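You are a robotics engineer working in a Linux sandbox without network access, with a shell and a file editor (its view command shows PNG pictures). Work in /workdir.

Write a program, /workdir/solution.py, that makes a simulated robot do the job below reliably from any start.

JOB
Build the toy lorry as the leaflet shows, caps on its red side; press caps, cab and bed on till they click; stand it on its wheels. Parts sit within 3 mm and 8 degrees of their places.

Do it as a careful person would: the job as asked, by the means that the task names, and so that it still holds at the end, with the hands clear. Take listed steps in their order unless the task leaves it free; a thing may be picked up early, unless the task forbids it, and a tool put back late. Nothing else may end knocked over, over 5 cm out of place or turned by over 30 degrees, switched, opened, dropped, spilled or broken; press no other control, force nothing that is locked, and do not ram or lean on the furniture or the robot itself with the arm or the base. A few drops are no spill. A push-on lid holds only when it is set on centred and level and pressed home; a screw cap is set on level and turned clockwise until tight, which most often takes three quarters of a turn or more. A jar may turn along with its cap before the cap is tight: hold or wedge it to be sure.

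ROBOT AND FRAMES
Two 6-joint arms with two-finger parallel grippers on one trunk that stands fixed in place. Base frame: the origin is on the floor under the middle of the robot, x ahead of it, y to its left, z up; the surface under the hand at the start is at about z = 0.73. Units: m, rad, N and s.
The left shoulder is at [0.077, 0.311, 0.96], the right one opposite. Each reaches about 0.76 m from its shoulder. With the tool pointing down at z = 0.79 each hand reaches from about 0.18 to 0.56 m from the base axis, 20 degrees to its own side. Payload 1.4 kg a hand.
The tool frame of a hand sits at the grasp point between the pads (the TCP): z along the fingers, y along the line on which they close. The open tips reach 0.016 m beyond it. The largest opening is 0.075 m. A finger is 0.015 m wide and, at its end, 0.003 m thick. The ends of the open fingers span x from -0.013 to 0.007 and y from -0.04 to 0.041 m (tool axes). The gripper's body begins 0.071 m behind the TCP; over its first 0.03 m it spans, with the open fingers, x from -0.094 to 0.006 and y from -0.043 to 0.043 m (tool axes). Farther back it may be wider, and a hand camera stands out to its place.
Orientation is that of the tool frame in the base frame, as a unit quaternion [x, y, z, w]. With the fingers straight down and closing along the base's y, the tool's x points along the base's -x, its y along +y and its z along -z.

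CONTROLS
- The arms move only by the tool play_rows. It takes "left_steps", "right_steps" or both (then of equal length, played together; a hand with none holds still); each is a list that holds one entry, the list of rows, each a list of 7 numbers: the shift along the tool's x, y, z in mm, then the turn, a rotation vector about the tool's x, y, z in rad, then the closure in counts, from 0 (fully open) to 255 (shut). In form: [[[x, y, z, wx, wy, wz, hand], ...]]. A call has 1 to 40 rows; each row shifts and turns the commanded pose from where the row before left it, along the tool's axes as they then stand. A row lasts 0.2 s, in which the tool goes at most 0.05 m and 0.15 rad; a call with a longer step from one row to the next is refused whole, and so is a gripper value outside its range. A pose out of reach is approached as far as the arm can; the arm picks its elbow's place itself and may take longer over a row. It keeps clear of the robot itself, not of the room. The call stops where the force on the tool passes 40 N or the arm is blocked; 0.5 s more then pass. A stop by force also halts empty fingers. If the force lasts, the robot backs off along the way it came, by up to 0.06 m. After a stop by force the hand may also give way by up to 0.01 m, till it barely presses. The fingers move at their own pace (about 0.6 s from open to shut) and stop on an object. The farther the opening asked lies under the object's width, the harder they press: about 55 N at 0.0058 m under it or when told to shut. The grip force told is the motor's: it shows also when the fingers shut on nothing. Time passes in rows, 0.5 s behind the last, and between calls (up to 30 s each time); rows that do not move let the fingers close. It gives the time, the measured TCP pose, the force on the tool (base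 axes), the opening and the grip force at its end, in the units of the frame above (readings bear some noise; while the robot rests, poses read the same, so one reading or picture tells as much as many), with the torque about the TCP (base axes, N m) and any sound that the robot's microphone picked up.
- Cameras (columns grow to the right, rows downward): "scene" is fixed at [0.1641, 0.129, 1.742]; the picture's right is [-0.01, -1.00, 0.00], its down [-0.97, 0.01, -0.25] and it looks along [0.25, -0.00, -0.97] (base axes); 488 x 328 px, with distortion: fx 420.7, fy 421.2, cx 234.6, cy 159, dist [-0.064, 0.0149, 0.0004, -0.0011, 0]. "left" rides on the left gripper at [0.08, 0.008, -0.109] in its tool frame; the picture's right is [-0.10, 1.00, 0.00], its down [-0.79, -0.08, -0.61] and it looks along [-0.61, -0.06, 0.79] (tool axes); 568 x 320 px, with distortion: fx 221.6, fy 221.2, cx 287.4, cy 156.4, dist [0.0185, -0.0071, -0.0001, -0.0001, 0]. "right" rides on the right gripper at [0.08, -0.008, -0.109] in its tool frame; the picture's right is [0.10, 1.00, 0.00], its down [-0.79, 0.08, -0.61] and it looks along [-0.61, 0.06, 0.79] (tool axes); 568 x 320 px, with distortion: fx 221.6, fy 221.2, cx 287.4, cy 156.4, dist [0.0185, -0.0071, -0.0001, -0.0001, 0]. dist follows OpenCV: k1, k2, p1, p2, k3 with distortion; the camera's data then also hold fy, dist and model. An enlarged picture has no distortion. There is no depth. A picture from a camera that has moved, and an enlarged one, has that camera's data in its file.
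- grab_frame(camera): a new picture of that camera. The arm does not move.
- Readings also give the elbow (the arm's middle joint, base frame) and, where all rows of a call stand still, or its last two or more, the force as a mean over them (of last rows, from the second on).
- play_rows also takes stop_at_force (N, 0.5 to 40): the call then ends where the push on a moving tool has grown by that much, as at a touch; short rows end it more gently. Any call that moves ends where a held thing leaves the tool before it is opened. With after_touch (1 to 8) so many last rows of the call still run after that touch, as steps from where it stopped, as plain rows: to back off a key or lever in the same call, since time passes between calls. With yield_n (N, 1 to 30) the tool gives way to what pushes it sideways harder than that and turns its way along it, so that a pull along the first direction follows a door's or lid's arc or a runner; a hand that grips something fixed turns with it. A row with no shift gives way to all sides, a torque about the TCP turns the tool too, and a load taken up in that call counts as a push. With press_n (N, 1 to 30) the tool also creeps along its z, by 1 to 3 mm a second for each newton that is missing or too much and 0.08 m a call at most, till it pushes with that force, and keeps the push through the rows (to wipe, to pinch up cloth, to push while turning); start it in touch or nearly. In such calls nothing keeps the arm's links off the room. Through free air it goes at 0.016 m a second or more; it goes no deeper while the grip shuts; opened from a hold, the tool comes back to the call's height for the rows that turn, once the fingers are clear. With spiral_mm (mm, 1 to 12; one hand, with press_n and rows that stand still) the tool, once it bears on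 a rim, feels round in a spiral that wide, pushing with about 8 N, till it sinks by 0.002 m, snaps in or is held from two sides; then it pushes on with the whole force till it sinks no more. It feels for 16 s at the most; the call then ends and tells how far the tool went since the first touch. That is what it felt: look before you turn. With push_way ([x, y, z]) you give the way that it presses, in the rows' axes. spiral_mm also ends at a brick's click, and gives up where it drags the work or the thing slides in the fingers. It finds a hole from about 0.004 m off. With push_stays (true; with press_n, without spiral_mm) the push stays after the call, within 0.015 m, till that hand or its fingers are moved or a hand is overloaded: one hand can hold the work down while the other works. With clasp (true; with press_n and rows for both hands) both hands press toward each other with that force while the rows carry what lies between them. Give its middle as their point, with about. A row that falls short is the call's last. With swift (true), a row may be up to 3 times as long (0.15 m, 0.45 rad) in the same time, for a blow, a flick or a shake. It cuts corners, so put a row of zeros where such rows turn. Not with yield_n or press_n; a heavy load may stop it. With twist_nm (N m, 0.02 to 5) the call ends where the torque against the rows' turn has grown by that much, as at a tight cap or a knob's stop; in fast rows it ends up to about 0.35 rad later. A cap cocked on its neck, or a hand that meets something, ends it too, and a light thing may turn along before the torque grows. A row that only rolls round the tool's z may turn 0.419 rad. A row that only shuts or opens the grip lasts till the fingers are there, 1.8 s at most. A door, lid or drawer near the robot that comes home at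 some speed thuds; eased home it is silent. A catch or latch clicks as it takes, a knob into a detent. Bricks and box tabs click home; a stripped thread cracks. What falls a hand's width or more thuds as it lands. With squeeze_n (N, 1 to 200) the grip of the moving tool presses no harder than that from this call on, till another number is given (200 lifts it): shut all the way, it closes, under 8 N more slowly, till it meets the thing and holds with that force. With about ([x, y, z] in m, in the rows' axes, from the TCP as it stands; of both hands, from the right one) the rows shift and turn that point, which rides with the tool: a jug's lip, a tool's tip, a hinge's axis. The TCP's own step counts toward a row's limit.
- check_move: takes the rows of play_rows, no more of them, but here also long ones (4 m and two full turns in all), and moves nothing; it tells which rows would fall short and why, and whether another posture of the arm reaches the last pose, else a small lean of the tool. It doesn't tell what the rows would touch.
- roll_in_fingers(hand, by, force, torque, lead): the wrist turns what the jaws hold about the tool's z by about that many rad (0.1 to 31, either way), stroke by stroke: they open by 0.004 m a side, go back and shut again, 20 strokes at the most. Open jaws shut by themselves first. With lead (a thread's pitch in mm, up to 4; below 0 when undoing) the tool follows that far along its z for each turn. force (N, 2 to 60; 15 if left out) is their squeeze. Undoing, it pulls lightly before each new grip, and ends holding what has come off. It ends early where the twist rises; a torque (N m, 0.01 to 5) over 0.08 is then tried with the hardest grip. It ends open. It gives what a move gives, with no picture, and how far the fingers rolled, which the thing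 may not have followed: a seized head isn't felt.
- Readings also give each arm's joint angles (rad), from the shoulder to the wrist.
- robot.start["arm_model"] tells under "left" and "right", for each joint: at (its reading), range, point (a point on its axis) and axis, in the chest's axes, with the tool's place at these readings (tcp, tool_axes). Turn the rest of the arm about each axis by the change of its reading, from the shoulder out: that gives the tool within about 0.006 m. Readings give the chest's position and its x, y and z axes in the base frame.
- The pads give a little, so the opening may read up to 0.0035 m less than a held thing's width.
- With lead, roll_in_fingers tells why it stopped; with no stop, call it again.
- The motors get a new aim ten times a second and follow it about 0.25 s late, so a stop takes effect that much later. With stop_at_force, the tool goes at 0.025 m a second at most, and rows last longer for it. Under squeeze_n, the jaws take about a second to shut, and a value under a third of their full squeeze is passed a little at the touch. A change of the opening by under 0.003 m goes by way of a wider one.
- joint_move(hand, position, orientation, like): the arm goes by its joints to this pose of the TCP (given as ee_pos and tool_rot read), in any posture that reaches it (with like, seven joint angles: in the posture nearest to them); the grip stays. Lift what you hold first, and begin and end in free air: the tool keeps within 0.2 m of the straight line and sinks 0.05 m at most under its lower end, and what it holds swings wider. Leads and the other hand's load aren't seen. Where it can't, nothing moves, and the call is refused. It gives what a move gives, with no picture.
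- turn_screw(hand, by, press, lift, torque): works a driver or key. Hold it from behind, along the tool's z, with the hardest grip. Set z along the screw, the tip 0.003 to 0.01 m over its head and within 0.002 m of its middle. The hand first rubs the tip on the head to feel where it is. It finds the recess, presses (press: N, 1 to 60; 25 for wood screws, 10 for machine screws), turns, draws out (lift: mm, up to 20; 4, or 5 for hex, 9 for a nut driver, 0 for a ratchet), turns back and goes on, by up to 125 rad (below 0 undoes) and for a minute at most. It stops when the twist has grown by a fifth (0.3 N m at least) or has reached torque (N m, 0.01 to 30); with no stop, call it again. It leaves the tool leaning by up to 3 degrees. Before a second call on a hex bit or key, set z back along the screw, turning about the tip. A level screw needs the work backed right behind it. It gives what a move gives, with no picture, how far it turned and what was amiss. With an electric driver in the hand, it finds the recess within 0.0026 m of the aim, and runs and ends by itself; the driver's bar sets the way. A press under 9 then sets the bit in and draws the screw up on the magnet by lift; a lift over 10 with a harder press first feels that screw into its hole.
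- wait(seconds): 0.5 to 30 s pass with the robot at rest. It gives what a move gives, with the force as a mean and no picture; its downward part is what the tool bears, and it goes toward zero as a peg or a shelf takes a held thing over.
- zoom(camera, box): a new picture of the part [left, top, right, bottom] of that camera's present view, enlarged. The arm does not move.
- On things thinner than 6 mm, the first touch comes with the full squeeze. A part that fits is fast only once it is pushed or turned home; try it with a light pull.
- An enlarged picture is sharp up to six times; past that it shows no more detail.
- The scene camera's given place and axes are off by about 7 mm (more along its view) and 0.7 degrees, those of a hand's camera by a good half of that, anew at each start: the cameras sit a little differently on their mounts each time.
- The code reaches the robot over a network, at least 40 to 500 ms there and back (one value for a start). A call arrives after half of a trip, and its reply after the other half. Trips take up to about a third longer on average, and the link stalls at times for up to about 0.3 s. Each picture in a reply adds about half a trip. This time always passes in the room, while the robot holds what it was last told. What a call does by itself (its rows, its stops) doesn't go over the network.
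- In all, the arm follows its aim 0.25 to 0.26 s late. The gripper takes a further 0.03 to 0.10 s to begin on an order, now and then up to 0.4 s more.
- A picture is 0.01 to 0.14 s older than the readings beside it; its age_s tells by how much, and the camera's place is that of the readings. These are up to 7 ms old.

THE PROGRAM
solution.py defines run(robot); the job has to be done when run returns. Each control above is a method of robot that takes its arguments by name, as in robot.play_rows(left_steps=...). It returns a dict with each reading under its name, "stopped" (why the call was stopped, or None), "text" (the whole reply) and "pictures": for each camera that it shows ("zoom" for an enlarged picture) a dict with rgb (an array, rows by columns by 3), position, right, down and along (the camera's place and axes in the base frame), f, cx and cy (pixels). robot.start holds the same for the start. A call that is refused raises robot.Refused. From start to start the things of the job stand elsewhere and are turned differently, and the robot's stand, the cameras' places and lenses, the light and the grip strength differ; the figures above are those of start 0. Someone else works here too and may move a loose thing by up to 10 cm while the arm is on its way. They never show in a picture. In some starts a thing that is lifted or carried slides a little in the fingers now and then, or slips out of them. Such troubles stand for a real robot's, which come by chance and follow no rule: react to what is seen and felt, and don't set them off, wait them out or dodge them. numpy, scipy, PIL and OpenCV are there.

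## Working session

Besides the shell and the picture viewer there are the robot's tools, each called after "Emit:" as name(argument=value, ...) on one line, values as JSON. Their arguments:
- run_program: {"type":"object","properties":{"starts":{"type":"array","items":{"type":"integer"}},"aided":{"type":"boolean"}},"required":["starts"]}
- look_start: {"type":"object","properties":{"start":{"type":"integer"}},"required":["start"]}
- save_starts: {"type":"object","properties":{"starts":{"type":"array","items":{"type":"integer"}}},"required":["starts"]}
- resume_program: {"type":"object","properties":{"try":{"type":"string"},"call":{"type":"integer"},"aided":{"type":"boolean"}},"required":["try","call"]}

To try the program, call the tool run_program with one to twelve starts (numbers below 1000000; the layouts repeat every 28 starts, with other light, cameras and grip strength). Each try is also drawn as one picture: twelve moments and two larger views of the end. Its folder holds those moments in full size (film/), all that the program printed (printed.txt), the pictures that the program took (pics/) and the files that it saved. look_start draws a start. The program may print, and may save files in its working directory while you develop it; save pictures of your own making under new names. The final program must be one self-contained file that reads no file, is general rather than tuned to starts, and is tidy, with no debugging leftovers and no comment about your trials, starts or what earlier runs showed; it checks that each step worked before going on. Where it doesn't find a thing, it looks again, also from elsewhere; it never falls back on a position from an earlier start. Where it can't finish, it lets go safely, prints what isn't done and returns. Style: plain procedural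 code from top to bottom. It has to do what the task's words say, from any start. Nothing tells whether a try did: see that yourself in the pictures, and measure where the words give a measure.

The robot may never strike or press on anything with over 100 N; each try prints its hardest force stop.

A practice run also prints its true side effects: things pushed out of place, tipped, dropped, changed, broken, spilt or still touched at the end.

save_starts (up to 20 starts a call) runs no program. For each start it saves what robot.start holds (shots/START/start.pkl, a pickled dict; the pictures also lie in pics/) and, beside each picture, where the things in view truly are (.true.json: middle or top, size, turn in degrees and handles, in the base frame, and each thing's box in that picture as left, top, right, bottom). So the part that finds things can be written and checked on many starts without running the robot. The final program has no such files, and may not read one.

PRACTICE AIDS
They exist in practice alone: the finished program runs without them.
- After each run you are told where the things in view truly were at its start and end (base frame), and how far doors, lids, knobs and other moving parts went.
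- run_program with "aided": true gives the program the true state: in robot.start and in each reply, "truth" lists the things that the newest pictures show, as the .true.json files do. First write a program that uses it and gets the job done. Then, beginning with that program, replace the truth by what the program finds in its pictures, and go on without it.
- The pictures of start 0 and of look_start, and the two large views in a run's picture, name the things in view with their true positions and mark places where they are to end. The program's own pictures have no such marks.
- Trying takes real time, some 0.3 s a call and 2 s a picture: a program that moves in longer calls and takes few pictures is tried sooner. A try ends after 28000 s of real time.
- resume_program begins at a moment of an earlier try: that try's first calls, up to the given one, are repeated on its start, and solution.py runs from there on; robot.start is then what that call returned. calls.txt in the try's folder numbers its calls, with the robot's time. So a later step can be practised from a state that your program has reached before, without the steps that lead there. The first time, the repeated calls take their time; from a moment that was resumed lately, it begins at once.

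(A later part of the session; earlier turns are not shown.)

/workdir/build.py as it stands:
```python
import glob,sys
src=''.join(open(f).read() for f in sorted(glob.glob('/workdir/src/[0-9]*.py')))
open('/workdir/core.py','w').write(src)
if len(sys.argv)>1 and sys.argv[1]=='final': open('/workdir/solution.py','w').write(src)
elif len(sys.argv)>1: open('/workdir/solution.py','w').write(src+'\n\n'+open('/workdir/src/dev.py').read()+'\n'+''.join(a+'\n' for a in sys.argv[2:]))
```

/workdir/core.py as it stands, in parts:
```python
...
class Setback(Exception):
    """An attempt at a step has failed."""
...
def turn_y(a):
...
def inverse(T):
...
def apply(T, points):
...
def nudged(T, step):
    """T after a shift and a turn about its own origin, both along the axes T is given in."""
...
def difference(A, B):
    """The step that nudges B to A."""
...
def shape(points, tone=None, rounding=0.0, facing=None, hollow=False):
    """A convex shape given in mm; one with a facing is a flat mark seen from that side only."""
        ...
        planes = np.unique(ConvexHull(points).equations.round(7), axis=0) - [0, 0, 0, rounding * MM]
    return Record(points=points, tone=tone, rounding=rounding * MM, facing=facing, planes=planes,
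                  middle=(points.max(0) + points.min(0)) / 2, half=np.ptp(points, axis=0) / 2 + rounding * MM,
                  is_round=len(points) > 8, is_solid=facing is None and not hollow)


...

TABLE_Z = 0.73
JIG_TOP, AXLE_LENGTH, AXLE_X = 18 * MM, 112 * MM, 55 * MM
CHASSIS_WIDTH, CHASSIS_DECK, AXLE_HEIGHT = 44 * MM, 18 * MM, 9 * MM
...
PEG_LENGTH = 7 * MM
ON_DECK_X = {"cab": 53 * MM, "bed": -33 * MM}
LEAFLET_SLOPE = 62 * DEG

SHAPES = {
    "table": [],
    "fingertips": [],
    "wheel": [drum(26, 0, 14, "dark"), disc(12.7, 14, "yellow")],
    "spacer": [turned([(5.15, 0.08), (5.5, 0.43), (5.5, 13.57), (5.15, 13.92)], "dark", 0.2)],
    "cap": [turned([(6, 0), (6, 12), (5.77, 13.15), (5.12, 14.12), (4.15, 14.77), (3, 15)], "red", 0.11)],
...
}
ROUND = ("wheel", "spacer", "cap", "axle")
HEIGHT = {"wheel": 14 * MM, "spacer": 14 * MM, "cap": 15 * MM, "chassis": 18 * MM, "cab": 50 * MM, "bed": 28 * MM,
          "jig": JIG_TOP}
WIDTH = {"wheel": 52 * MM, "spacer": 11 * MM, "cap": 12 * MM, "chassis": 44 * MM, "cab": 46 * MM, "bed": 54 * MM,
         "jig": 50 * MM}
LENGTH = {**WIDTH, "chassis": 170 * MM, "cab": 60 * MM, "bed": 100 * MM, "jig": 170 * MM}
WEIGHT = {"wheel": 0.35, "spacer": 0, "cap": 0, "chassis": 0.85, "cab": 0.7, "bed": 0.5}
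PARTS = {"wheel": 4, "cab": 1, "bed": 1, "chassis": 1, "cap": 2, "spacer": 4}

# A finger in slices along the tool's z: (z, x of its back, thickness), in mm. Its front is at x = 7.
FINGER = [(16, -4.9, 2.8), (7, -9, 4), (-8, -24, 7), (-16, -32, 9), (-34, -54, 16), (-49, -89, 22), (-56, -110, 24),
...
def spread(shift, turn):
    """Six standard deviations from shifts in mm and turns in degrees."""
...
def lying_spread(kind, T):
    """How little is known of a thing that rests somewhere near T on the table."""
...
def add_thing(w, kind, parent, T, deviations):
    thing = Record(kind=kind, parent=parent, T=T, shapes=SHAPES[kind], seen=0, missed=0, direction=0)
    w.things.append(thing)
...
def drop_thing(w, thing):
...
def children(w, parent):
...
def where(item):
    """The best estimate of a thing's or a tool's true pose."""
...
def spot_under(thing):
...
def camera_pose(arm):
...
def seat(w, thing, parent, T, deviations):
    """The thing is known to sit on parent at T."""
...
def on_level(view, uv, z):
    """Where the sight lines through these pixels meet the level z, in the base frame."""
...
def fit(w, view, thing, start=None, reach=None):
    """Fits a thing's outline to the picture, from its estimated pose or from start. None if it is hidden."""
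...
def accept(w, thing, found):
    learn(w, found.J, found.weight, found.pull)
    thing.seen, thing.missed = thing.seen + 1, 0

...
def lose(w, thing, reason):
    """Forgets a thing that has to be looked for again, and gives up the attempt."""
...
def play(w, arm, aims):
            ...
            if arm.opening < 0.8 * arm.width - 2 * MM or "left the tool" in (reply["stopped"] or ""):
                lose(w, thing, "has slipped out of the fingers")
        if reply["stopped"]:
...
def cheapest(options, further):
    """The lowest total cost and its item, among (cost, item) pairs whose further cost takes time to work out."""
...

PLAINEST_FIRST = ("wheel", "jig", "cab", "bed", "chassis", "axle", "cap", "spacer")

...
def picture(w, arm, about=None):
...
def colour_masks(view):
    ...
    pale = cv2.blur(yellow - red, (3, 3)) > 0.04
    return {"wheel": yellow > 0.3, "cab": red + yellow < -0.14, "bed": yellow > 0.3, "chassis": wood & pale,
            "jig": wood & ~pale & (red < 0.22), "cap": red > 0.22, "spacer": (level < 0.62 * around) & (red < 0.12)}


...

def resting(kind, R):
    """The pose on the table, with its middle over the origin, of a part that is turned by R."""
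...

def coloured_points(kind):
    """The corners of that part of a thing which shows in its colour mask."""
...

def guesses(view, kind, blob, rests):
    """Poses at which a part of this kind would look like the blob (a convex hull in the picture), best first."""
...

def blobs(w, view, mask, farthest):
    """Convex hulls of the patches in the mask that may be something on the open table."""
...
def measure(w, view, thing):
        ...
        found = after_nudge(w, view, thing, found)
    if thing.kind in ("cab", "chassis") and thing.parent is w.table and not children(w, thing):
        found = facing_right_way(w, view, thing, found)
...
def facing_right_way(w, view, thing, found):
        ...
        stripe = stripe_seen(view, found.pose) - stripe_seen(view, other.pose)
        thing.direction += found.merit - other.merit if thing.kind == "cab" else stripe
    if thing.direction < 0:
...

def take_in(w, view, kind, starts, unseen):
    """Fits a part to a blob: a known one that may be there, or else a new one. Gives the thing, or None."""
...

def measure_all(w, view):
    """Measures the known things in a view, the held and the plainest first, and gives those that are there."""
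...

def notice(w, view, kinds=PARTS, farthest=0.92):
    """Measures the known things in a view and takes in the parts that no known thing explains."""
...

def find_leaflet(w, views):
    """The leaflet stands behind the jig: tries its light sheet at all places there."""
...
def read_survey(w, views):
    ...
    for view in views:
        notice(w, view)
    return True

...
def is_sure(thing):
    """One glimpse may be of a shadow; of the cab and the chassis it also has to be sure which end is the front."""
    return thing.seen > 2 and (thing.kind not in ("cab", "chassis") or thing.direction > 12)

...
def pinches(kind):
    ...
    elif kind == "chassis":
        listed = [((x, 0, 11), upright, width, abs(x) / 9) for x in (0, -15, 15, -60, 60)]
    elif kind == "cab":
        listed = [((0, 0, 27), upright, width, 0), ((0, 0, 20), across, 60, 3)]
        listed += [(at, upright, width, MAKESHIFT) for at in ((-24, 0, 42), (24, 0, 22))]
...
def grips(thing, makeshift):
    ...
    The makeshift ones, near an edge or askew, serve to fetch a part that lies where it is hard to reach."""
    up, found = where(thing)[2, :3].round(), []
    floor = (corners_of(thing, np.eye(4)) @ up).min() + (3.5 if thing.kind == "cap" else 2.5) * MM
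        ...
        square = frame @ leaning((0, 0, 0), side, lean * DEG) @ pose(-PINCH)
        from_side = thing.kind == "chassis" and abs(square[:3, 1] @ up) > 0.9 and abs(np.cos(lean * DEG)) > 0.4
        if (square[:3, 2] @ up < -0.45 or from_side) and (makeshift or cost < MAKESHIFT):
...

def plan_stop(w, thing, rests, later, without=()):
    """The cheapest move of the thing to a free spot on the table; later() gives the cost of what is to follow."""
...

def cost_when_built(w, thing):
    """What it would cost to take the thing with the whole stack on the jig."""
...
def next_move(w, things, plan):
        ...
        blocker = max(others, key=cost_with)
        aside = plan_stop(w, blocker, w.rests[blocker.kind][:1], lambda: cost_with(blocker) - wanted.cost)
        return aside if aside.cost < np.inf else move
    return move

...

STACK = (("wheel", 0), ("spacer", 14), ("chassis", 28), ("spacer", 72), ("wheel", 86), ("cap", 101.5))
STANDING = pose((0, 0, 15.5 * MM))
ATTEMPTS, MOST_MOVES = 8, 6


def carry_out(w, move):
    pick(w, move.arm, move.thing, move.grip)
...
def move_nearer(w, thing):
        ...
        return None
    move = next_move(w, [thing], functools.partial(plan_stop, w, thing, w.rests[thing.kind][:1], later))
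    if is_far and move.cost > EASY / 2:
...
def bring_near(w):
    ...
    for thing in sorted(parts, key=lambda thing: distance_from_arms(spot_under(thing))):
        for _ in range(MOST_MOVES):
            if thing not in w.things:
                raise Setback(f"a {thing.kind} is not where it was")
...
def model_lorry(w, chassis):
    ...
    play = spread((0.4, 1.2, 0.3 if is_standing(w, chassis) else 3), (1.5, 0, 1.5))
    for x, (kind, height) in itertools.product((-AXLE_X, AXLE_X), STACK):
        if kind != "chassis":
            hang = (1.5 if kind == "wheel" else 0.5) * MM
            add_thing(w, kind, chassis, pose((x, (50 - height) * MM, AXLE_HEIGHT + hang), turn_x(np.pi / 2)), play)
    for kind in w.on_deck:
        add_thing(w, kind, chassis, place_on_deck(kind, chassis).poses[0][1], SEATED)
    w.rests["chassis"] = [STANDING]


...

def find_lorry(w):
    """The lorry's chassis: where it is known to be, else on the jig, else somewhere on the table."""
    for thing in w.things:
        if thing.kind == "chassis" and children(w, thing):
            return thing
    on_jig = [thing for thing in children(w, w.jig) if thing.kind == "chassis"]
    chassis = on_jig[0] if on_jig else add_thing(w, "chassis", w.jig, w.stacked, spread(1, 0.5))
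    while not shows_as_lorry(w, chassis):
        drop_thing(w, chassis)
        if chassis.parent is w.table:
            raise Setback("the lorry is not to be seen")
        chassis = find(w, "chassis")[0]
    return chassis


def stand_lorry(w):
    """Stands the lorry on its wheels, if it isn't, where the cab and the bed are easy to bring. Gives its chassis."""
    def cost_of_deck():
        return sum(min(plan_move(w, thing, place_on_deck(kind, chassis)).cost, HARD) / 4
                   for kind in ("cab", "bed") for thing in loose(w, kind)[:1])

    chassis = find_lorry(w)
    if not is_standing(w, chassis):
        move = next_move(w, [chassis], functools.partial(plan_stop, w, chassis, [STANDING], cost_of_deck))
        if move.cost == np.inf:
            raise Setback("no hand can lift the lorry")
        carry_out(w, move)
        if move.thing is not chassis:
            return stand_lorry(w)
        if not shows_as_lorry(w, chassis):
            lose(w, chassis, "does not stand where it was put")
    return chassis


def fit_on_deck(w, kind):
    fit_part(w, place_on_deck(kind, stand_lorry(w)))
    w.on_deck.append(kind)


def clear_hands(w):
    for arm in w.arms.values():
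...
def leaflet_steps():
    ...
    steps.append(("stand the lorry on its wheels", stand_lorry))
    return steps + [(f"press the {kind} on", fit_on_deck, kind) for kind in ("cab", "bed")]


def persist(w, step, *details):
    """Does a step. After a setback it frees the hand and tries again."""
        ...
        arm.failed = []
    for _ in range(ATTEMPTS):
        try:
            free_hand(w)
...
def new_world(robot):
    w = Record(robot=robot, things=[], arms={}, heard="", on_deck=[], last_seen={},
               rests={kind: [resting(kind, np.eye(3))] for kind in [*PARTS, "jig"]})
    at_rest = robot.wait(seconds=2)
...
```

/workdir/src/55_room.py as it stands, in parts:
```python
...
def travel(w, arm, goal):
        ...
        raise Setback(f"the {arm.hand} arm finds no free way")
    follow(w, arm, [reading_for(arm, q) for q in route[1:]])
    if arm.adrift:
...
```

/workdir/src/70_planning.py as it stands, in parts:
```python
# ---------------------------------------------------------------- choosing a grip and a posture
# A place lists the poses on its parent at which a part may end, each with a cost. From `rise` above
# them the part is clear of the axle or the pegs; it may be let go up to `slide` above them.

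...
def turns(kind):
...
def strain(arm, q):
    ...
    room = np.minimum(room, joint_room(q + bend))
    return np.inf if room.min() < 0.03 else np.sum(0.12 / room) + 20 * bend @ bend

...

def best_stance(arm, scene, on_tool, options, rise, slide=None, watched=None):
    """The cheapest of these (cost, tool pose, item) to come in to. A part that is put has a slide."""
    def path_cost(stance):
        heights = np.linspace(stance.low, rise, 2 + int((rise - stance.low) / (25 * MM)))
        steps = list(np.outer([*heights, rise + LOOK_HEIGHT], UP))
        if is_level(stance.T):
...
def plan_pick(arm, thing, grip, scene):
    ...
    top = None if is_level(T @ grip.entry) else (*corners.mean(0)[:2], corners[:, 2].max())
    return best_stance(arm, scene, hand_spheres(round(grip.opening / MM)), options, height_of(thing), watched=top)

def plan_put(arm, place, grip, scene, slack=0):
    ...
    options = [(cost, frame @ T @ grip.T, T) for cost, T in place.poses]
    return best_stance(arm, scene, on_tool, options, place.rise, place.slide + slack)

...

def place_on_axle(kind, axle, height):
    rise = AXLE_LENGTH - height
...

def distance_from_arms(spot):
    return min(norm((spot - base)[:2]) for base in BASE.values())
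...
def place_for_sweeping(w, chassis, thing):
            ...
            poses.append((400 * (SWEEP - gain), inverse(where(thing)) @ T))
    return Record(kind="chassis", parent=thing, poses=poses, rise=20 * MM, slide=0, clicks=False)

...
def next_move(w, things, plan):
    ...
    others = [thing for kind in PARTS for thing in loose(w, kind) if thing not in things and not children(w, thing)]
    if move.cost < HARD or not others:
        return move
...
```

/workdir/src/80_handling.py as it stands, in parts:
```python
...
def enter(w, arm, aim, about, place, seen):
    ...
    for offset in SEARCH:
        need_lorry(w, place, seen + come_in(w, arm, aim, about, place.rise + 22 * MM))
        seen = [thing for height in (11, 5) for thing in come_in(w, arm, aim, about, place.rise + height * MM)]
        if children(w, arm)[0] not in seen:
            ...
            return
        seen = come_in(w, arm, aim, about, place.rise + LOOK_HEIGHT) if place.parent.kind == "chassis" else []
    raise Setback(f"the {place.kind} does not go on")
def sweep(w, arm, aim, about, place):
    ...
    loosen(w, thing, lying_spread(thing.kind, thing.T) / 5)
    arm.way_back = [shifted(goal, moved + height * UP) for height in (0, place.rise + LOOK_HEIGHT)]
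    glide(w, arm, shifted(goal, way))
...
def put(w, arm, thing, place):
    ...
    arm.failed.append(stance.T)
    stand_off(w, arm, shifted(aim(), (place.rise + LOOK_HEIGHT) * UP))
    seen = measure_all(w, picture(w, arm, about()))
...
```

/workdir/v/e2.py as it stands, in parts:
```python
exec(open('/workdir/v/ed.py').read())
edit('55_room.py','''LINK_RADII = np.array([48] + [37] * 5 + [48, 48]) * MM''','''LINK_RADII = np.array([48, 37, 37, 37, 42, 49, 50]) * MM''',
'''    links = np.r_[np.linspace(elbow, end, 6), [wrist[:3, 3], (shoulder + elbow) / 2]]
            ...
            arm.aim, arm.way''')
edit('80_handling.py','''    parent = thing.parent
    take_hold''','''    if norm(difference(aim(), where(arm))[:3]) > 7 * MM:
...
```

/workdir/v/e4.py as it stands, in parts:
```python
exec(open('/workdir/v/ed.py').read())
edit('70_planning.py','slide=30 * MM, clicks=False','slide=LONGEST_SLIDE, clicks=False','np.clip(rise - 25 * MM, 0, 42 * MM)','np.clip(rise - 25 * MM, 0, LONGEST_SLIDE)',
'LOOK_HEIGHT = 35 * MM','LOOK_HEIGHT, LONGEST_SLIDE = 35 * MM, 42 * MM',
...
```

```bash
cd /workdir && cat > v/e1.py <<'EOF'
exec(open('/workdir/v/ed.py').read())
edit('70_planning.py',
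'''# A place lists the poses on its parent at which a part may end, each with a cost. From `rise` above
# them the part is clear of the axle or the pegs; it may be let go up to `slide` above them.''',
'''# A place lists the poses on its parent at which a part may end, each with a cost. The part arrives `hover` above
# them. From `rise` above them it is clear of the axle or the pegs; it may be let go up to `slide` above them.''',
'''np.sum(0.12 / room) + 20 * bend @ bend''','''np.sum(0.12 / room) + (norm(bend) / 0.24)**4''',
'''def best_stance(arm, scene, on_tool, options, rise, slide=None, watched=None):''',
'''def best_stance(arm, scene, on_tool, options, rise, hover, slide=None, watched=None):''',
'''np.outer([*heights, rise + LOOK_HEIGHT], UP)''','''np.outer([*heights, hover], UP)''',
'''    return best_stance(arm, scene, hand_spheres(round(grip.opening / MM)), options, height_of(thing), watched=top)''',
'''    on_tool, rise = hand_spheres(round(grip.opening / MM)), height_of(thing)
    return best_stance(arm, scene, on_tool, options, rise, rise + LOOK_HEIGHT, watched=top)''',
'''options, place.rise, place.slide + slack)''','''options, place.rise, place.hover, place.slide + slack)''',
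'''    if move.cost < HARD or not others:''','''    if move.cost < EASY or not others:''',
)
swap('70_planning.py','def place_on_axle','def distance_from_arms','''def new_place(kind, parent, poses, rise, slide=0, clicks=False):
    return Record(kind=kind, parent=parent, poses=poses, rise=rise, hover=rise + LOOK_HEIGHT, slide=slide,
                  clicks=clicks)


def place_on_axle(kind, axle, height):
    poses, rise = [(0, pose((0, 0, height)) @ turn) for turn in turns(kind)], AXLE_LENGTH - height
    return new_place(kind, axle, poses, rise, np.clip(rise - 25 * MM, 0, LONGEST_SLIDE), clicks=kind == "cap")


def place_for_chassis(jig, height):
    red_side_up = pose((0, -AXLE_HEIGHT, JIG_TOP + height + CHASSIS_WIDTH / 2), turn_x(-np.pi / 2))
    poses = [(0, pose(R=turn_z(angle)) @ red_side_up) for angle in (0, np.pi)]
    return new_place("chassis", jig, poses, AXLE_LENGTH - height, LONGEST_SLIDE)


def place_on_deck(kind, chassis):
    """The bed comes after the cab, and has to arrive above its roof."""
    poses = [(0, pose((ON_DECK_X[kind], 0, CHASSIS_DECK)) @ turn) for turn in turns(kind)]
    place = new_place(kind, chassis, poses, PEG_LENGTH, clicks=True)
    place.hover += LOOK_HEIGHT * (kind == "bed")
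    return place


def place_on_table(w, thing, spots):
    poses = [(cost, T @ turn) for cost, T in spots if cost < np.inf for turn in turns(thing.kind)]
    return new_place(thing.kind, w.table, poses, 10 * MM)


''')
edit('70_planning.py','''    return Record(kind="chassis", parent=thing, poses=poses, rise=20 * MM, slide=0, clicks=False)''',
'''    return new_place("chassis", thing, poses, 20 * MM)''')
edit('80_handling.py',
'''        need_lorry(w, place, seen + come_in(w, arm, aim, about, place.rise + 22 * MM))
''','''        for height in np.arange(place.rise + 22 * MM, place.hover, 28 * MM)[::-1]:
            seen = seen + come_in(w, arm, aim, about, height)
            need_lorry(w, place, seen)
''',
'''come_in(w, arm, aim, about, place.rise + LOOK_HEIGHT) if''','''come_in(w, arm, aim, about, place.hover) if''',
'''for height in (0, place.rise + LOOK_HEIGHT)]''','''for height in (0, place.hover)]''',
'''shifted(aim(), (place.rise + LOOK_HEIGHT) * UP))''','''shifted(aim(), place.hover * UP))''')
edit('55_room.py',
'''    follow(w, arm, [reading_for(arm, q) for q in route[1:]])''',
'''    follow(w, arm, [reading_for(arm, q) for q in np.repeat(route, 2, axis=0)[2:-1]])''')
EOF
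python3 v/e1.py && python3 build.py && grep -n "MOVE\|PICK\|PUT\|STEP\|SETBACK" runs/038_start43/log.txt | sed -n 28,50p | cut -c1-170; ls runs/038_start43/w*.pkl | tr '\n' ' '
```

```text
133: 236   404 MOVE cost 2.4 ('spacer', 'axle') cpu 1
134: 236   404 PICK spacer left [386.8 351.2 729.9] up [ 0. -0.  1.] dir 0 gripcost 0.0 w11
143: 251   426 PUT spacer on axle
153: 268   452 STEP 9 fit_on_axle wheel 0 0.08600000000000001 cpu 72
154: 268   452 MOVE cost 4.2 ('wheel', 'axle') cpu 1
155: 268   452 PICK wheel left [508.8 473.7 730. ] up [-0. -0.  1.] dir 0 gripcost 0.0 w52
164: 281   472 PUT wheel on axle
174: 297   497 STEP 10 fit_on_axle wheel 1 0.08600000000000001 cpu 77
175: 297   497 MOVE cost 5.7 ('wheel', 'axle') cpu 0
176: 297   497 PICK wheel left [711.8 388.4 730. ] up [0. 0. 1.] dir 0 gripcost 0.0 w52
185: 313   521 PUT wheel on axle
196: 333   550 STEP 11 fit_on_axle cap 0 0.1015 cpu 82
197: 333   550 MOVE cost 4.2 ('cap', 'axle') cpu 2
198: 333   550 PICK cap left [324.  -60.8 730.1] up [-0. -0.  1.] dir 0 gripcost 0.0 w12
207: 349   574 PUT cap on axle
218: 369   604 STEP 12 fit_on_axle cap 1 0.1015 cpu 88
219: 369   604 MOVE cost 22.5 ('cap', 'table') cpu 2
220: 369   604 PICK cap right [604.4 -92.1 730.1] up [-0. -0.  1.] dir 0 gripcost 0.0 w12
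229: 388   641 PUT cap on table
234: 399   665 MOVE cost 3.0 ('cap', 'axle') cpu 1
235: 399   665 PICK cap left [375.   0. 730.] up [0. 0. 1.] dir 0 gripcost 0.0 w12
246: 417   696 PUT cap on axle
255: 436   724 STEP 13 stand_lorry cpu 100
runs/038_start43/w0003.pkl runs/038_start43/w0036.pkl runs/038_start43/w0069.pkl runs/038_start43/w0104.pkl runs/038_start43/w0140.pkl runs/038_start43/w0169.pkl runs/038_start43/w0202.pkl runs/038_start43/w0236.pkl runs/038_start43/w0268.pkl runs/038_start43/w0297.pkl runs/038_start43/w0333.pkl runs/038_start43/w0369.pkl runs/038_start43/w0436.pkl runs/038_start43/w0495.pkl 
```

```bash
cd /workdir && cat > v/p43.py <<'EOF'
exec(open('/workdir/t_replay.py').read())
w=state('038_start43',369); DEV.log=sys.stdout
print(table_list(w))
place=place_on_axle('cap',w.axles[1],0.1015); things=loose(w,'cap')
m=next_move(w,things,functools.partial(plan_route,w,things,place))
print(m.thing.kind,m.arm.hand,m.grip.cost,m.grip.entry[:3,2])
c,st=plan_pick(m.arm,m.thing,m.grip,scene_at(w,m.arm,m.thing))
for h in (0,0.015,0.05):
    q=joints_toward(m.arm,shifted(st.T,h*UP)); print(c,q/DEG,give(m.arm,q)/DEG,strain(m.arm,q))
others=[t for k in PARTS for t in loose(w,k) if t.kind!='cap']
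m=plan_route(w,things,place,others); print(m.cost,m.arm.hand,m.place.parent.kind)
for a in w.arms.values(): print(a.hand,a.x[SHIFT]/MM)
EOF
OMP_NUM_THREADS=1 python3 v/p43.py; sed -n 219,233p runs/038_start43/log.txt | cut -c1-200
```

```text
cab31(551,-68) bed32(483,79) jig38(600,112) lea0(695,96 up[0. 1. 0.]) cap18(604,-92) spa1(271,431)
   0     0 MOVE cost 23.2 ('cap', 'table') cpu 2
cap right 0.0 [ 0.8  0.  -0.6]
8.015404209865196 [ 10.8  74.   50.8  24.7 -46.3 -50.8] [-0.1 -7.1 13.6 -6.4 -0.1 -0.2] 2.9752859476568068
8.015404209865196 [ 10.8  72.1  51.1  26.4 -46.3 -50.8] [-0.1 -7.1 13.4 -6.2 -0.1 -0.2] 2.8970930594074713
8.015404209865196 [ 10.8  68.4  50.3  30.8 -46.3 -50.8] [-0.1 -7.3 13.4 -6.  -0.1 -0.2] 2.9003339735357203
5.807746593342111 left axle
left [4.7 1.9 0.6]
right [-22.1  -5.6   4.4]
 369   604 MOVE cost 22.5 ('cap', 'table') cpu 2
 369   604 PICK cap right [604.4 -92.1 730.1] up [-0. -0.  1.] dir 0 gripcost 0.0 w12
 374   620  at lean 45 q [ 12.  74.  35.  51. -39. -56.] | cab+0.65/3.3 bed+0.90/0.7 whe+1.00/2.4 cha+0.82/0.2 cap+1.00/1.4 spa+0.75/0.4
 375   620  check True tool z 70 | cap+0.99/0.6
 377   625  check True tool z 37 | cap+0.86/1.2
 379   627  check True tool z 23 | jig-0.65/3.9 cap+0.75/3.9
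 383   634  settled 4 [ -6.9  -2.2 -15.8]
 384   634  check True tool z 24 | cap+0.79/1.9
 385   637  settled 1 [ 1.2 -0.1  2.4]
 388   641  held 10.9 [-8.5  0.  -8.6] [ 0.  -0.4  0. ] (0.47, 0.82, 0.38)
 388   641 PUT cap on table
 390   650  at lean 45 q [ 48.  36. 118.  -8.  22.  22.] | cab-0.53/5.4 bed+0.86/2.5 whe+1.00/0.8 cha+0.95/1.1
 393   653  in h32 miss [-3.1 -2.8  3. ]  | cab-0.00/0.3 bed+0.81/3.0 whe+1.00/1.1 cap+1.00/1.4
 395   656  in h10 miss [-0.5 -1.1 -3.4]  | cap-0.45/0.5
 397   661  push 0 F [-0.7  0.9  0.3] at 
```

```bash
cd /workdir && grep -H "SETBACK" runs/0{26,27,28,29,31,35,37,38}*/log.txt | sed 's/runs\///; s/\/log.txt//; s/SETBACK//' | awk '{k=$1; $1="";$3=""; if (k!=p) printf "\n%s",k; p=k; printf "%s;", substr($0,1,52)}' | cut -c1-330
```

```text
026_start1: 327  the spacer does not show under the fingers; 340  the spacer does not show under the fingers; 353  the spacer does not show under the fingers; 366  the spacer does not show under the fingers; 379  the spacer does not show under the fingers; 392  the spacer does not show under the fingers;
026_start12: 189  the chassis is not where it was; 260  the chassis does not go on; 285  the chassis has slipped out of the fingers;
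026_start5: 530  the chassis is not where it stood;
028_start15: 379  the cap is not where it was; 394  the cap is not where it was;
028_start18: 496  stopped in row 6 (left hand): the force on the; 497  the chassis has slipped out of the fingers; 669  no chassis is to be seen;
028_start18:1011 1617  in row 2 (right hand): the force on the tool ;
028_start18:1182 1904  fingers missed the cab;
028_start19: 207  the chassis does not show under the fingers;
028_start20: 58  stopped in row 2 (right hand): the force on the; 459  no hand can bring a spacer to its place; 617  no hand can bring a spacer to its place; 775  no hand can bring a spacer to its place; 783  stopped in row 2 (left hand): the force on the; 937  no hand can bring a spacer to its place;
028_start20:1095 1632  hand can bring a spacer to its place;
031_start23: 68  the spacer does not show under the fingers; 272  the spacer does not show under the fingers; 312  the spacer does not show under the fingers; 346  the spacer does not show under the fingers; 373  the spacer does not show under the fingers; 378  stopped in row 12 (left hand): the arm was blo; 379  stopped in row 
031_start24: 438  the fingers missed the chassis; 461  the fingers missed the chassis; 484  the fingers missed the chassis; 507  the fingers missed the chassis; 530  the fingers missed the chassis; 553  the fingers missed the chassis; 576  the fingers missed the chassis; 599  the fingers missed the chassis;
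031_start26: 498  the bed is not where it was;
035_start15: 379  stopped in row 23 (right hand): the arm was bl; 380  the cap has slipped out of the fingers;
035_start23: 64  the spacer does not show under the fingers; 69  stopped in row 24 (left hand): the arm was bloc; 330  the hand does not get to the chassis; 419  the chassis does not go on; 707  the spacer is not where it was; 716  the spacer does not show under the fingers; 916  the spacer is not where it was; 921  stopped in r
035_start24: 458  stopped in row 9 (left hand): the arm was bloc; 719  the cab has slipped out of the fingers; 744  the cab does not show under the fingers; 755  the cab is not where it was; 773  the cab does not show under the fingers; 843  the cab does not show under the fingers; 914  the cab does not show under the fingers;
035_start24:1077 1487  cab does not go on;
035_start24:1096 1513  cab does not show under the fingers;
035_start29: 185  the hand does not get to the spacer;
035_start41: 649  the spacer is not where it was; 909  the spacer is not where it was;
035_start41:1111 1740  spacer is to be seen;
035_start41:1192 1883  spacer is not where it was;
035_start41:1247 1973  spacer is not where it was;
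038_start20: 527  the cap is not where it was;
038_start23: 238  the chassis has slipped out of the fingers;
038_start41: 482  the chassis is not where it stood; 687  no chassis is to be seen; 750  the chassis is not where it stood;
038_start43: 553  the cab does not show under the fingers; 658  the cab does not show under the fingers; 816  the cab does not show under the fingers; 994  no cab is to be seen;
038_start43:1165 2107  cab is to be seen;grep: runs/029*/log.txt: No such file or directory
grep: runs/037*/log.txt: No such file or directory
```

```bash
cd /workdir && cat > v/e2.py <<'EOF'
exec(open('/workdir/v/ed.py').read())
edit('20_shapes.py',
'''    return Record(points=points, tone=tone, rounding=rounding * MM, facing=facing, planes=planes,
                  middle=(points.max(0) + points.min(0)) / 2, half=np.ptp(points, axis=0) / 2 + rounding * MM,
                  is_round=len(points) > 8, is_solid=facing is None and not hollow)
''','''    half = np.ptp(points, axis=0) / 2 + rounding * MM
    return Record(points=points, tone=tone, rounding=rounding * MM, facing=facing, planes=planes,
                  middle=(points.max(0) + points.min(0)) / 2, half=half, is_solid=facing is None and not hollow,
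                  is_round=len(points) > 8 and abs(half[0] - half[1]) < MM)
''',
'''TABLE_Z = 0.73
''','''def moved(s, T):
    return shape(apply(T, s.points) / MM, s.tone, s.rounding / MM)


TABLE_Z = 0.73
''',
'''ON_DECK_X = {"cab": 53 * MM, "bed": -33 * MM}
''','''STACK = (("wheel", 0), ("spacer", 14), ("chassis", 28), ("spacer", 72), ("wheel", 86), ("cap", 101.5))
HANG = {"wheel": 1.5 * MM, "spacer": 0.5 * MM, "cap": 0.5 * MM}
ON_AXLES = [(kind, pose((x, (50 - height) * MM, AXLE_HEIGHT + HANG[kind]), turn_x(np.pi / 2)))
            for x in (-AXLE_X, AXLE_X) for kind, height in STACK if kind != "chassis"]
ON_DECK = {"cab": pose((53 * MM, 0, CHASSIS_DECK)), "bed": pose((-33 * MM, 0, CHASSIS_DECK))}
''',
'''ROUND = ("wheel", "spacer", "cap", "axle")
''','''SHAPES["lorry"] = SHAPES["chassis"][:1] + [moved(SHAPES[kind][0], T) for kind, T in ON_AXLES]
SHAPES["lorry with cab"] = SHAPES["lorry"] + [moved(s, ON_DECK["cab"]) for s in SHAPES["cab"]]
LORRIES = ("lorry", "lorry with cab")
ROUND = ("wheel", "spacer", "cap", "axle")
HAS_FRONT = ("cab", "chassis", *LORRIES)
''',
'''         "jig": 50 * MM}
LENGTH = {**WIDTH, "chassis": 170 * MM, "cab": 60 * MM, "bed": 100 * MM, "jig": 170 * MM}
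''','''         "jig": 50 * MM, "lorry": 100 * MM, "lorry with cab": 100 * MM}
''',
'''# A finger in slices''','''# The turns about x and y, in degrees, with which a part may come to rest after a fall.
TUMBLES = {"spacer": [(0, 90)], "cap": [(0, 90), (180, 0)], "cab": [(90, 0), (-90, 0), (0, 90), (0, -90), (180, 0)],
           "chassis": [(161, 0), (199, 0), (90, 0), (-90, 0), (0, 90), (0, -90)], "bed": [(90, 0), (0, 90), (180, 0)],
           "lorry": [(-90, 0), (180, 0)]}


def resting(kind, about_x=0, about_y=0):
    """The pose on the table, with its middle over the origin, of a part that is turned so."""
    R = turn_x(about_x * DEG) @ turn_y(about_y * DEG)
    points = np.vstack([s.points for s in SHAPES[kind]]) @ R.T
    return pose(np.r_[-(points.max(0) + points.min(0))[:2] / 2, -points[:, 2].min()], R)


def all_rests(kind):
    return [resting(kind)] + [resting(kind, *turn) for turn in TUMBLES.get(kind, [])]


# A finger in slices''',
'''HEIGHT = {"wheel": 14 * MM, "spacer": 14 * MM, "cap": 15 * MM, "chassis": 18 * MM, "cab": 50 * MM, "bed": 28 * MM,
          "jig": JIG_TOP}
''','''HEIGHT = {"wheel": 14 * MM, "spacer": 14 * MM, "cap": 15 * MM, "chassis": 18 * MM, "cab": 50 * MM, "bed": 28 * MM}
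''')
edit('30_filter.py','seen=0, missed=0, direction=0)','seen=0, missed=0, direction=0, support=1)')
edit('40_vision.py','''    thing.seen, thing.missed = thing.seen + 1, 0''','''    thing.seen, thing.missed, thing.support = thing.seen + 1, 0, found.support''')
edit('50_motion.py','''                lose(w, thing, "has slipped out of the fingers")''','''                w.rests[thing.kind] = all_rests(thing.kind)
                lose(w, thing, "has slipped out of the fingers")''')
swap('60_looking.py','def resting','def coloured_points','')
swap('60_looking.py','def guesses','def blobs','''def guesses(view, kind, blob, rest):
    """The poses at which a part that rests so would look most like the blob, a convex hull in the picture."""
    def under_middle(hull):
        m = cv2.moments(hull)
        return on_level(view, (m["m10"] / m["m00"], m["m01"] / m["m00"]), level) * (1, 1, 0)

    to_camera, area = inverse(camera_pose(view.arm)), cv2.contourArea(blob)
    points, found = coloured_points(kind), []
    level = apply(rest, points)[:, 2].mean() + TABLE_Z
    middle = under_middle(blob)
    for yaw in [0] if kind in ROUND and abs(rest[2, 2]) > 0.9 else np.arange(0, 360, 10) * DEG:
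        T = pose(middle + TABLE_Z * UP, turn_z(yaw)) @ rest
        if apply(to_camera @ T, points)[:, 2].min() < 0.02:
            break
        hull = hull_in_picture(view, apply(to_camera @ T, points))
        if not 0.3 < area / cv2.contourArea(hull) < 3:
            break
        T = shifted(T, middle - under_middle(hull))
        hull = hull_in_picture(view, apply(to_camera @ T, points))
        shared = cv2.intersectConvexConvex(hull, blob)[0]
        found.append((shared / (area + cv2.contourArea(hull) - shared), T))
    return [T for overlap, T in sorted(found, key=lambda guess: -guess[0])[:4] if overlap > 0.5]


''')
edit('60_looking.py',
'''PLAINEST_FIRST = ("wheel", "jig", "cab", "bed", "chassis", "axle", "cap", "spacer")''',
'''PLAINEST_FIRST = ("wheel", "jig", *LORRIES, "cab", "bed", "chassis", "axle", "cap", "spacer")''',
'''    return {"wheel": yellow > 0.3, "cab": red + yellow < -0.14, "bed": yellow > 0.3, "chassis": wood & pale,
            "jig": wood & ~pale & (red < 0.22), "cap": red > 0.22, "spacer": (level < 0.62 * around) & (red < 0.12)}
''','''    masks = {"wheel": yellow > 0.3, "cab": red + yellow < -0.14, "bed": yellow > 0.3, "chassis": wood & pale,
             "jig": wood & ~pale & (red < 0.22), "cap": red > 0.22, "spacer": (level < 0.62 * around) & (red < 0.12)}
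    any_part = masks["wheel"] | masks["cab"] | masks["chassis"] | masks["cap"] | (level < 0.5 * np.median(level))
    lorry = cv2.morphologyEx(any_part.astype(np.uint8), cv2.MORPH_CLOSE, np.ones((3, 3))) > 0
    return {**masks, **dict.fromkeys(LORRIES, lorry)}
''',
'''    if thing.kind in ("cab", "chassis") and thing.parent is w.table''','''    if thing.kind in HAS_FRONT and thing.parent is w.table''',
'''        thing.direction += found.merit - other.merit if thing.kind == "cab" else stripe''',
'''        thing.direction += stripe if thing.kind == "chassis" else found.merit - other.merit''')
swap('60_looking.py','def take_in','def measure_all','''def explain(w, view, thing, blob):
    """Lays the thing where it explains the blob best, upright unless another rest does better, and gives the fit."""
    def laid_at(start, reach):
        T = inverse(where(w.table)) @ start
        seat(w, thing, w.table, T, lying_spread(thing.kind, T))
        return fit(w, view, thing, start, reach)

    tries = [(laid_at(start, 8), start) for rest in w.rests[thing.kind] for start in guesses(view, thing.kind, blob, rest)]
    tries = [(found.merit - 0.1 * found.count * (start[2, 2] < 0.9), found, start) for found, start in tries if found]
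    if not tries:
        return None
    _, found, start = max(tries, key=lambda attempt: attempt[0])
    return laid_at(nudged(start, difference(found.pose, start) * (lying_spread(thing.kind, start) > 10 * MM)), 4)


def take_in(w, view, kind, blob, unseen):
    """Fits a part to a blob: a known one that may be there, or else a new one. Gives the thing, or None."""
    thing = add_thing(w, kind, w.table, np.eye(4), spread(0, 0))
    found = explain(w, view, thing, blob)
    if not is_good(found, 0.72) or found.share < 0.6 or (kind == "spacer" and found.contrast < 0.55):
        drop_thing(w, thing)
        return None
    thing.shapes = []
    for known in [other for other in loose(w, kind) if other in unseen]:
        apart = norm(found.pose[:2, 3] - where(known)[:2, 3])
        again = fit(w, view, known, pose(found.pose[:3, 3], where(known)[:3, :3]), 8) if apart < 0.06 else None
        if is_good(again, max(found.support - 0.1, 0.65)):
            accept(w, known, again)
            drop_thing(w, thing)
            return known
        if apart < WIDTH[kind] and not children(w, known):
            thing.seen = known.seen
            drop_thing(w, known)
    thing.shapes = SHAPES[kind]
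    found = fit(w, view, thing, found.pose, 4) or found
    accept(w, thing, found)
    return thing


''')
swap('60_looking.py','def notice','def find_leaflet','''def notice(w, view, kinds, farthest=0.92):
    """Measures the known things in a view and takes in the parts of these kinds that no known thing explains.

    A part that may have tumbled counts as explained only if it fits well."""
    seen = [t for t in measure_all(w, view) if t.support > 0.85 or len(w.rests.get(t.kind, [])) < 2]
    unseen = [t for t in children(w, w.table) if t.kind in PLAINEST_FIRST and t not in seen and not children(w, t)]
    masks = colour_masks(view)
    for kind in kinds:
        present = [t for t in w.things if t.kind in PLAINEST_FIRST and t not in unseen]
        for blob in blobs(w, view, masks[kind] & ~covered_by(view, present), farthest):
            thing = take_in(w, view, kind, blob, unseen)
            unseen = [other for other in unseen if other is not thing]
    for thing in unseen:
        if thing.kind != "jig" and thing in w.things and is_gone(w, view, thing, masks[thing.kind]):
            thing.missed += 1
            if thing.missed >= min(thing.seen, 2):
                w.last_seen[thing.kind] = spot_under(thing)
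                drop_thing(w, thing)


''')
edit('60_looking.py','''        notice(w, view)
    return True''','''        notice(w, view, w.sought)
    return True''')
edit('65_survey.py',
'''of the cab and the chassis it also has to be sure which end is the front."""
    return thing.seen > 2 and (thing.kind not in ("cab", "chassis") or''','''of a thing with a front it also has to be sure which end that is."""
    return thing.seen > 2 and (thing.kind not in HAS_FRONT or''',
'''    notice(w, view)
    for thing in [thing for kind in PARTS for''','''    notice(w, view, w.sought)
    for thing in [thing for kind in w.sought for''')
edit('70_planning.py',
'''for x in (0, -15, 15, -60, 60)]
''','''for x in (0, -15, 15, -60, 60)]
        listed += [((16, y, 9), turn_x(np.pi / 2), 18, 6) for y in (-14, 14)]
''',
'where(thing)[2, :3].round(), []','where(thing)[2, :3].round(1), []',
'''abs(square[:3, 1] @ up) > 0.9 and abs(np.cos''','''abs(square[1, 1] * up[1]) > 0.9 and abs(np.cos''',
'''    poses = [(0, pose((ON_DECK_X[kind], 0, CHASSIS_DECK)) @ turn) for turn in turns(kind)]
    place = new_place(kind, chassis, poses, PEG_LENGTH, clicks=True)
''','''    place = new_place(kind, chassis, [(0, ON_DECK[kind] @ turn) for turn in turns(kind)], PEG_LENGTH, clicks=True)
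''')
swap('70_planning.py','def plan_stop','def cost_when_built','''def plan_laying(w, thing, rests, later, without):
    """The cheapest move of the thing to a free spot on the table; later() gives the cost of what is to follow."""
    moves, now = [], (thing.parent, thing.T)
    ways = ways_to_take(w, thing, False, without)
    if least_cost(ways) > EASY / 2 and not children(w, thing):
        ways += ways_to_take(w, thing, True, without)
    for around in STOPS:
        spots = []
        for cost, T in free_spots(w, thing, rests, around):
            thing.parent, thing.T = w.table, T
            spots.append((cost + later(), T))
            thing.parent, thing.T = now
        moves.append(plan_move(w, thing, place_on_table(w, thing, spots), without, ways))
        if moves[-1].cost < least_cost(ways) + EASY:
            break
    return min(moves, key=cost_of)


def plan_stop(w, thing, later, without=()):
    """The move that sets the thing upright on the table; failing that, one that lays it so that the next move can."""
    def cost_of_righting():
        return HARD + least_cost(way for way in ways_to_take(w, thing, False, without) if way[1][1].T[2, 2] < -0.45)

    move = plan_laying(w, thing, w.rests[thing.kind][:1], later, without)
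    if move.cost == np.inf and where(thing)[2, 2] < 0.9:
        return plan_laying(w, thing, w.rests[thing.kind][1:], cost_of_righting, without)
    return move


def plan_route(w, things, place, without):
    """The first move on the cheapest route of one of these things to the place: straight, or by way of the table."""
    options = [(20 * norm(spot_under(thing) - spot_under(place.parent)), thing) for thing in things]
    straight = functools.lru_cache(None)(lambda thing: plan_move(w, thing, place, without))
    best = straight(cheapest(options, lambda thing: straight(thing).cost)[1] or things[0])
    for _, thing in sorted(options, key=lambda option: option[0]):
        if best.cost > (EASY if best.place is place else HARD):
            stop = plan_stop(w, thing, lambda: DETOUR + plan_move(w, thing, place, without).cost, without)
            best = min(best, stop, key=cost_of)
    return best


''')
edit('70_planning.py','''    if move.cost < EASY or not others:''','''    if move.cost < 2 * DETOUR or not others:''',
'''        aside = plan_stop(w, blocker, w.rests[blocker.kind][:1], lambda: cost_with(blocker) - wanted.cost)
        return aside if aside.cost < np.inf else move
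    return move''','''        return min(move, plan_stop(w, blocker, lambda: DETOUR + cost_with(blocker)), key=cost_of)
    return move''')
edit('90_run.py',
'''STACK = (("wheel", 0), ("spacer", 14), ("chassis", 28), ("spacer", 72), ("wheel", 86), ("cap", 101.5))
STANDING = pose((0, 0, 15.5 * MM))
''','',
'functools.partial(plan_stop, w, thing, w.rests[thing.kind][:1], later)','functools.partial(plan_stop, w, thing, later)',
'''    for _ in range(MOST_MOVES):
        there = part_at(w, place)''','''    if w.setbacks > 1:
        w.rests[place.kind] = all_rests(place.kind)
    for _ in range(MOST_MOVES):
        there = part_at(w, place)''',
'''    for x, (kind, height) in itertools.product((-AXLE_X, AXLE_X), STACK):
        if kind != "chassis":
            hang = (1.5 if kind == "wheel" else 0.5) * MM
            add_thing(w, kind, chassis, pose((x, (50 - height) * MM, AXLE_HEIGHT + hang), turn_x(np.pi / 2)), play)
    for kind in w.on_deck:
        add_thing(w, kind, chassis, place_on_deck(kind, chassis).poses[0][1], SEATED)
    w.rests["chassis"] = [STANDING]
''','''    for kind, T in ON_AXLES:
        add_thing(w, kind, chassis, T, play)
    for kind in w.on_deck:
        add_thing(w, kind, chassis, ON_DECK[kind], SEATED)
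    w.rests["chassis"] = all_rests("lorry")
    w.sought = [kind for kind in ON_DECK if kind not in w.on_deck]
''',
'''functools.partial(plan_stop, w, chassis, [STANDING], cost_of_deck))''','''functools.partial(plan_stop, w, chassis, cost_of_deck))''',
'''    for _ in range(ATTEMPTS):
        try:''','''    for w.setbacks in range(ATTEMPTS):
        try:''',
'''last_seen={},
               rests={kind: [resting(kind, np.eye(3))] for kind in [*PARTS, "jig"]})''',
'''last_seen={}, sought=list(PARTS),
               rests={kind: [resting(kind)] for kind in [*PARTS, "jig", *LORRIES]})''')
swap('90_run.py','def find_lorry','def fit_on_deck','''def find_lorry(w):
    """The lorry's chassis: where it is known to be, else on the jig, else somewhere on the table."""
    for thing in w.things:
        if thing.kind == "chassis" and children(w, thing):
            return thing
    if w.stacked is not None:
        on_jig = [thing for thing in children(w, w.jig) if thing.kind == "chassis"]
        chassis = on_jig[0] if on_jig else add_thing(w, "chassis", w.jig, w.stacked, spread(1, 0.5))
        if shows_as_lorry(w, chassis):
            return chassis
        drop_thing(w, chassis)
    kind = LORRIES[len(w.on_deck)]
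    w.sought, w.rests[kind], w.last_seen[kind] = [kind, "bed"], all_rests(kind), w.last_seen["chassis"]
    chassis = max(find(w, kind), key=lambda thing: thing.seen)
    chassis.kind, chassis.shapes = "chassis", SHAPES["chassis"]
    if not shows_as_lorry(w, chassis):
        lose(w, chassis, "does not show between its wheels")
    return chassis


def stand_lorry(w):
    """Stands the lorry on its wheels, if it isn't, where the cab and the bed are easy to bring. Gives its chassis."""
    def cost_of_deck():
        return sum(min(plan_move(w, thing, place_on_deck(kind, chassis)).cost, HARD) / 4
                   for kind in ON_DECK for thing in loose(w, kind)[:1])

    chassis = find_lorry(w)
    for _ in range(MOST_MOVES):
        if is_standing(w, chassis):
            w.stacked = None
            return chassis
        move = next_move(w, [chassis], functools.partial(plan_stop, w, chassis, cost_of_deck))
        if move.cost == np.inf:
            break
        carry_out(w, move)
        if move.thing is chassis and not shows_as_lorry(w, chassis):
            lose(w, chassis, "is not where it was put")
    raise Setback("no hand can stand the lorry up")


''')
edit('90_run.py','''for kind in ("cab", "bed")]


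def persist''','''for kind in ON_DECK]


def persist''')
EOF
python3 v/e2.py && python3 build.py && grep -n "LENGTH\[\|HEIGHT\[\|STANDING\|ON_DECK_X" core.py src/dev.py | cut -c1-150; awk 'length>120{print FILENAME": "FNR}' src/[0-9]*.py; python3 -c "
exec(open('/workdir/core.py').read())
for r in all_rests('lorry'): print(r[:3,3]/MM)
"; cat t_plan.py | head -40
```

```text
core.py:1449:    over = pose((0, 0, HEIGHT[kind]), turn_x(np.pi))
src/dev.py:32:    c=where(t)@np.r_[0,0,0.051 if t.kind=='axle' else 0.0125 if t.kind=='chassis' else HEIGHT[t.kind]/2,1]
src/60_looking.py: 252
[-0.          8.25       15.55346036]
[ -0.  -10.5  50. ]
[-0.         -8.25       36.55346036]
from t_off import *
import time
def truth_world(s):
    w=Record(things=[],arms={},P=np.zeros((48,48)),busy=None,variety=0,dice=np.random.default_rng(0),on_deck=[],last_seen={},rests={k:[resting(k,np.eye(3))] for k in PARTS})
    for k,h in enumerate(HANDS):
        w.busy=w.arms[h]=Record(kind='arm',hand=h,x=np.zeros(27),rows=np.arange(27)+27*k,q=PARKED*[OUTWARD[h],1,1,1,1,1],opening=0.0,failed=[])
    start_filter(w); w.table=add_thing(w,'table',None,pose((0,0,.73)),spread(0,0)); add_thing(w,'stand',None,np.eye(4),spread(0,0))
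    T=truth(s); ax=[t for t in T if t['name']=='steel axle']; c=np.mean([t['centre'] for t in ax],0)
    w.jig=add_thing(w,'jig',w.table,pose((c[0],c[1],0),turn_z(ax[0]['yaw']*DEG)),spread(0,0))
    w.axles=[add_thing(w,'axle',w.jig,pose((x*AXLE_X,0,JIG_TOP)),spread(0,0)) for x in (-1,1)]
    add_thing(w,'leaflet',w.table,w.jig.T@pose((0,0.15,0),turn_x(LEAFLET_SLOPE)),spread(0,0))
    for t in T:
        k=NAMES.get(t['name'])
        if k and k!='axle': add_thing(w,k,w.table,pose((*t['centre'][:2],0),turn_z(t['yaw']*DEG)),spread(0,0)).__dict__.update(direction=99,seen=9)
    for p in {1:[(0.175,0.348)],5:[(0.533,0.026)],6:[(0.532,0.074)]}.get(s,[]): add_thing(w,'spacer',w.table,pose((*p,0)),spread(0,0)).seen=9
    w.bench=ConvexHull(np.vstack([corners_of(t,where(t)) for t in children(w,w.table) if t.kind!='leaflet'])[:,:2]).equations
    return w
OUT=[]
def fake_carry(w,m):
    c,st=plan_pick(m.arm,m.thing,m.grip,scene_at(w,m.arm,m.thing)); c2,s2=plan_put(m.arm,m.place,m.grip,obstacles(w,m.arm,ROOM_TO_WORK,[base_of(w,m.place.parent)],[m.thing]))
    OUT.append('%s%s:%s%.0f%s/l%.0f'%(m.thing.kind[:3],'>T(%.2f,%.2f)'%tuple(s2.item[:2,3]) if m.place.parent is w.table else '',m.arm.hand[0].upper(),m.cost,'w' if m.grip.cost>=4 else '',np.arccos(-st.T[2,2])/DEG))
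    w.busy=m.arm; seat(w,m.thing,m.place.parent,s2.item,spread(0,0))
    if m.place.parent is not w.table: w.brought=s2.item; w.heard='snap'
core.carry_out=fake_carry; core.look_for=lambda w,t:True; core.search=lambda *a:None; core.measure_all=core.picture=lambda *a:None
if __name__=='__main__':
  for s in [int(a) for a in sys.argv[1:]] or range(14):
    w=truth_world(s); t0=time.time(); OUT.clear()
    for name,step,*d in leaflet_steps()[1:]:
        w.brought,w.heard=None,''
        try: step(w,*d)
        except Setback as e: OUT.append('-' if 'to be seen' in str(e) else 'FAIL(%s)'%e)
    print(s,' '.join(OUT),'%.0fs'%(time.time()-t0),flush=True)
```

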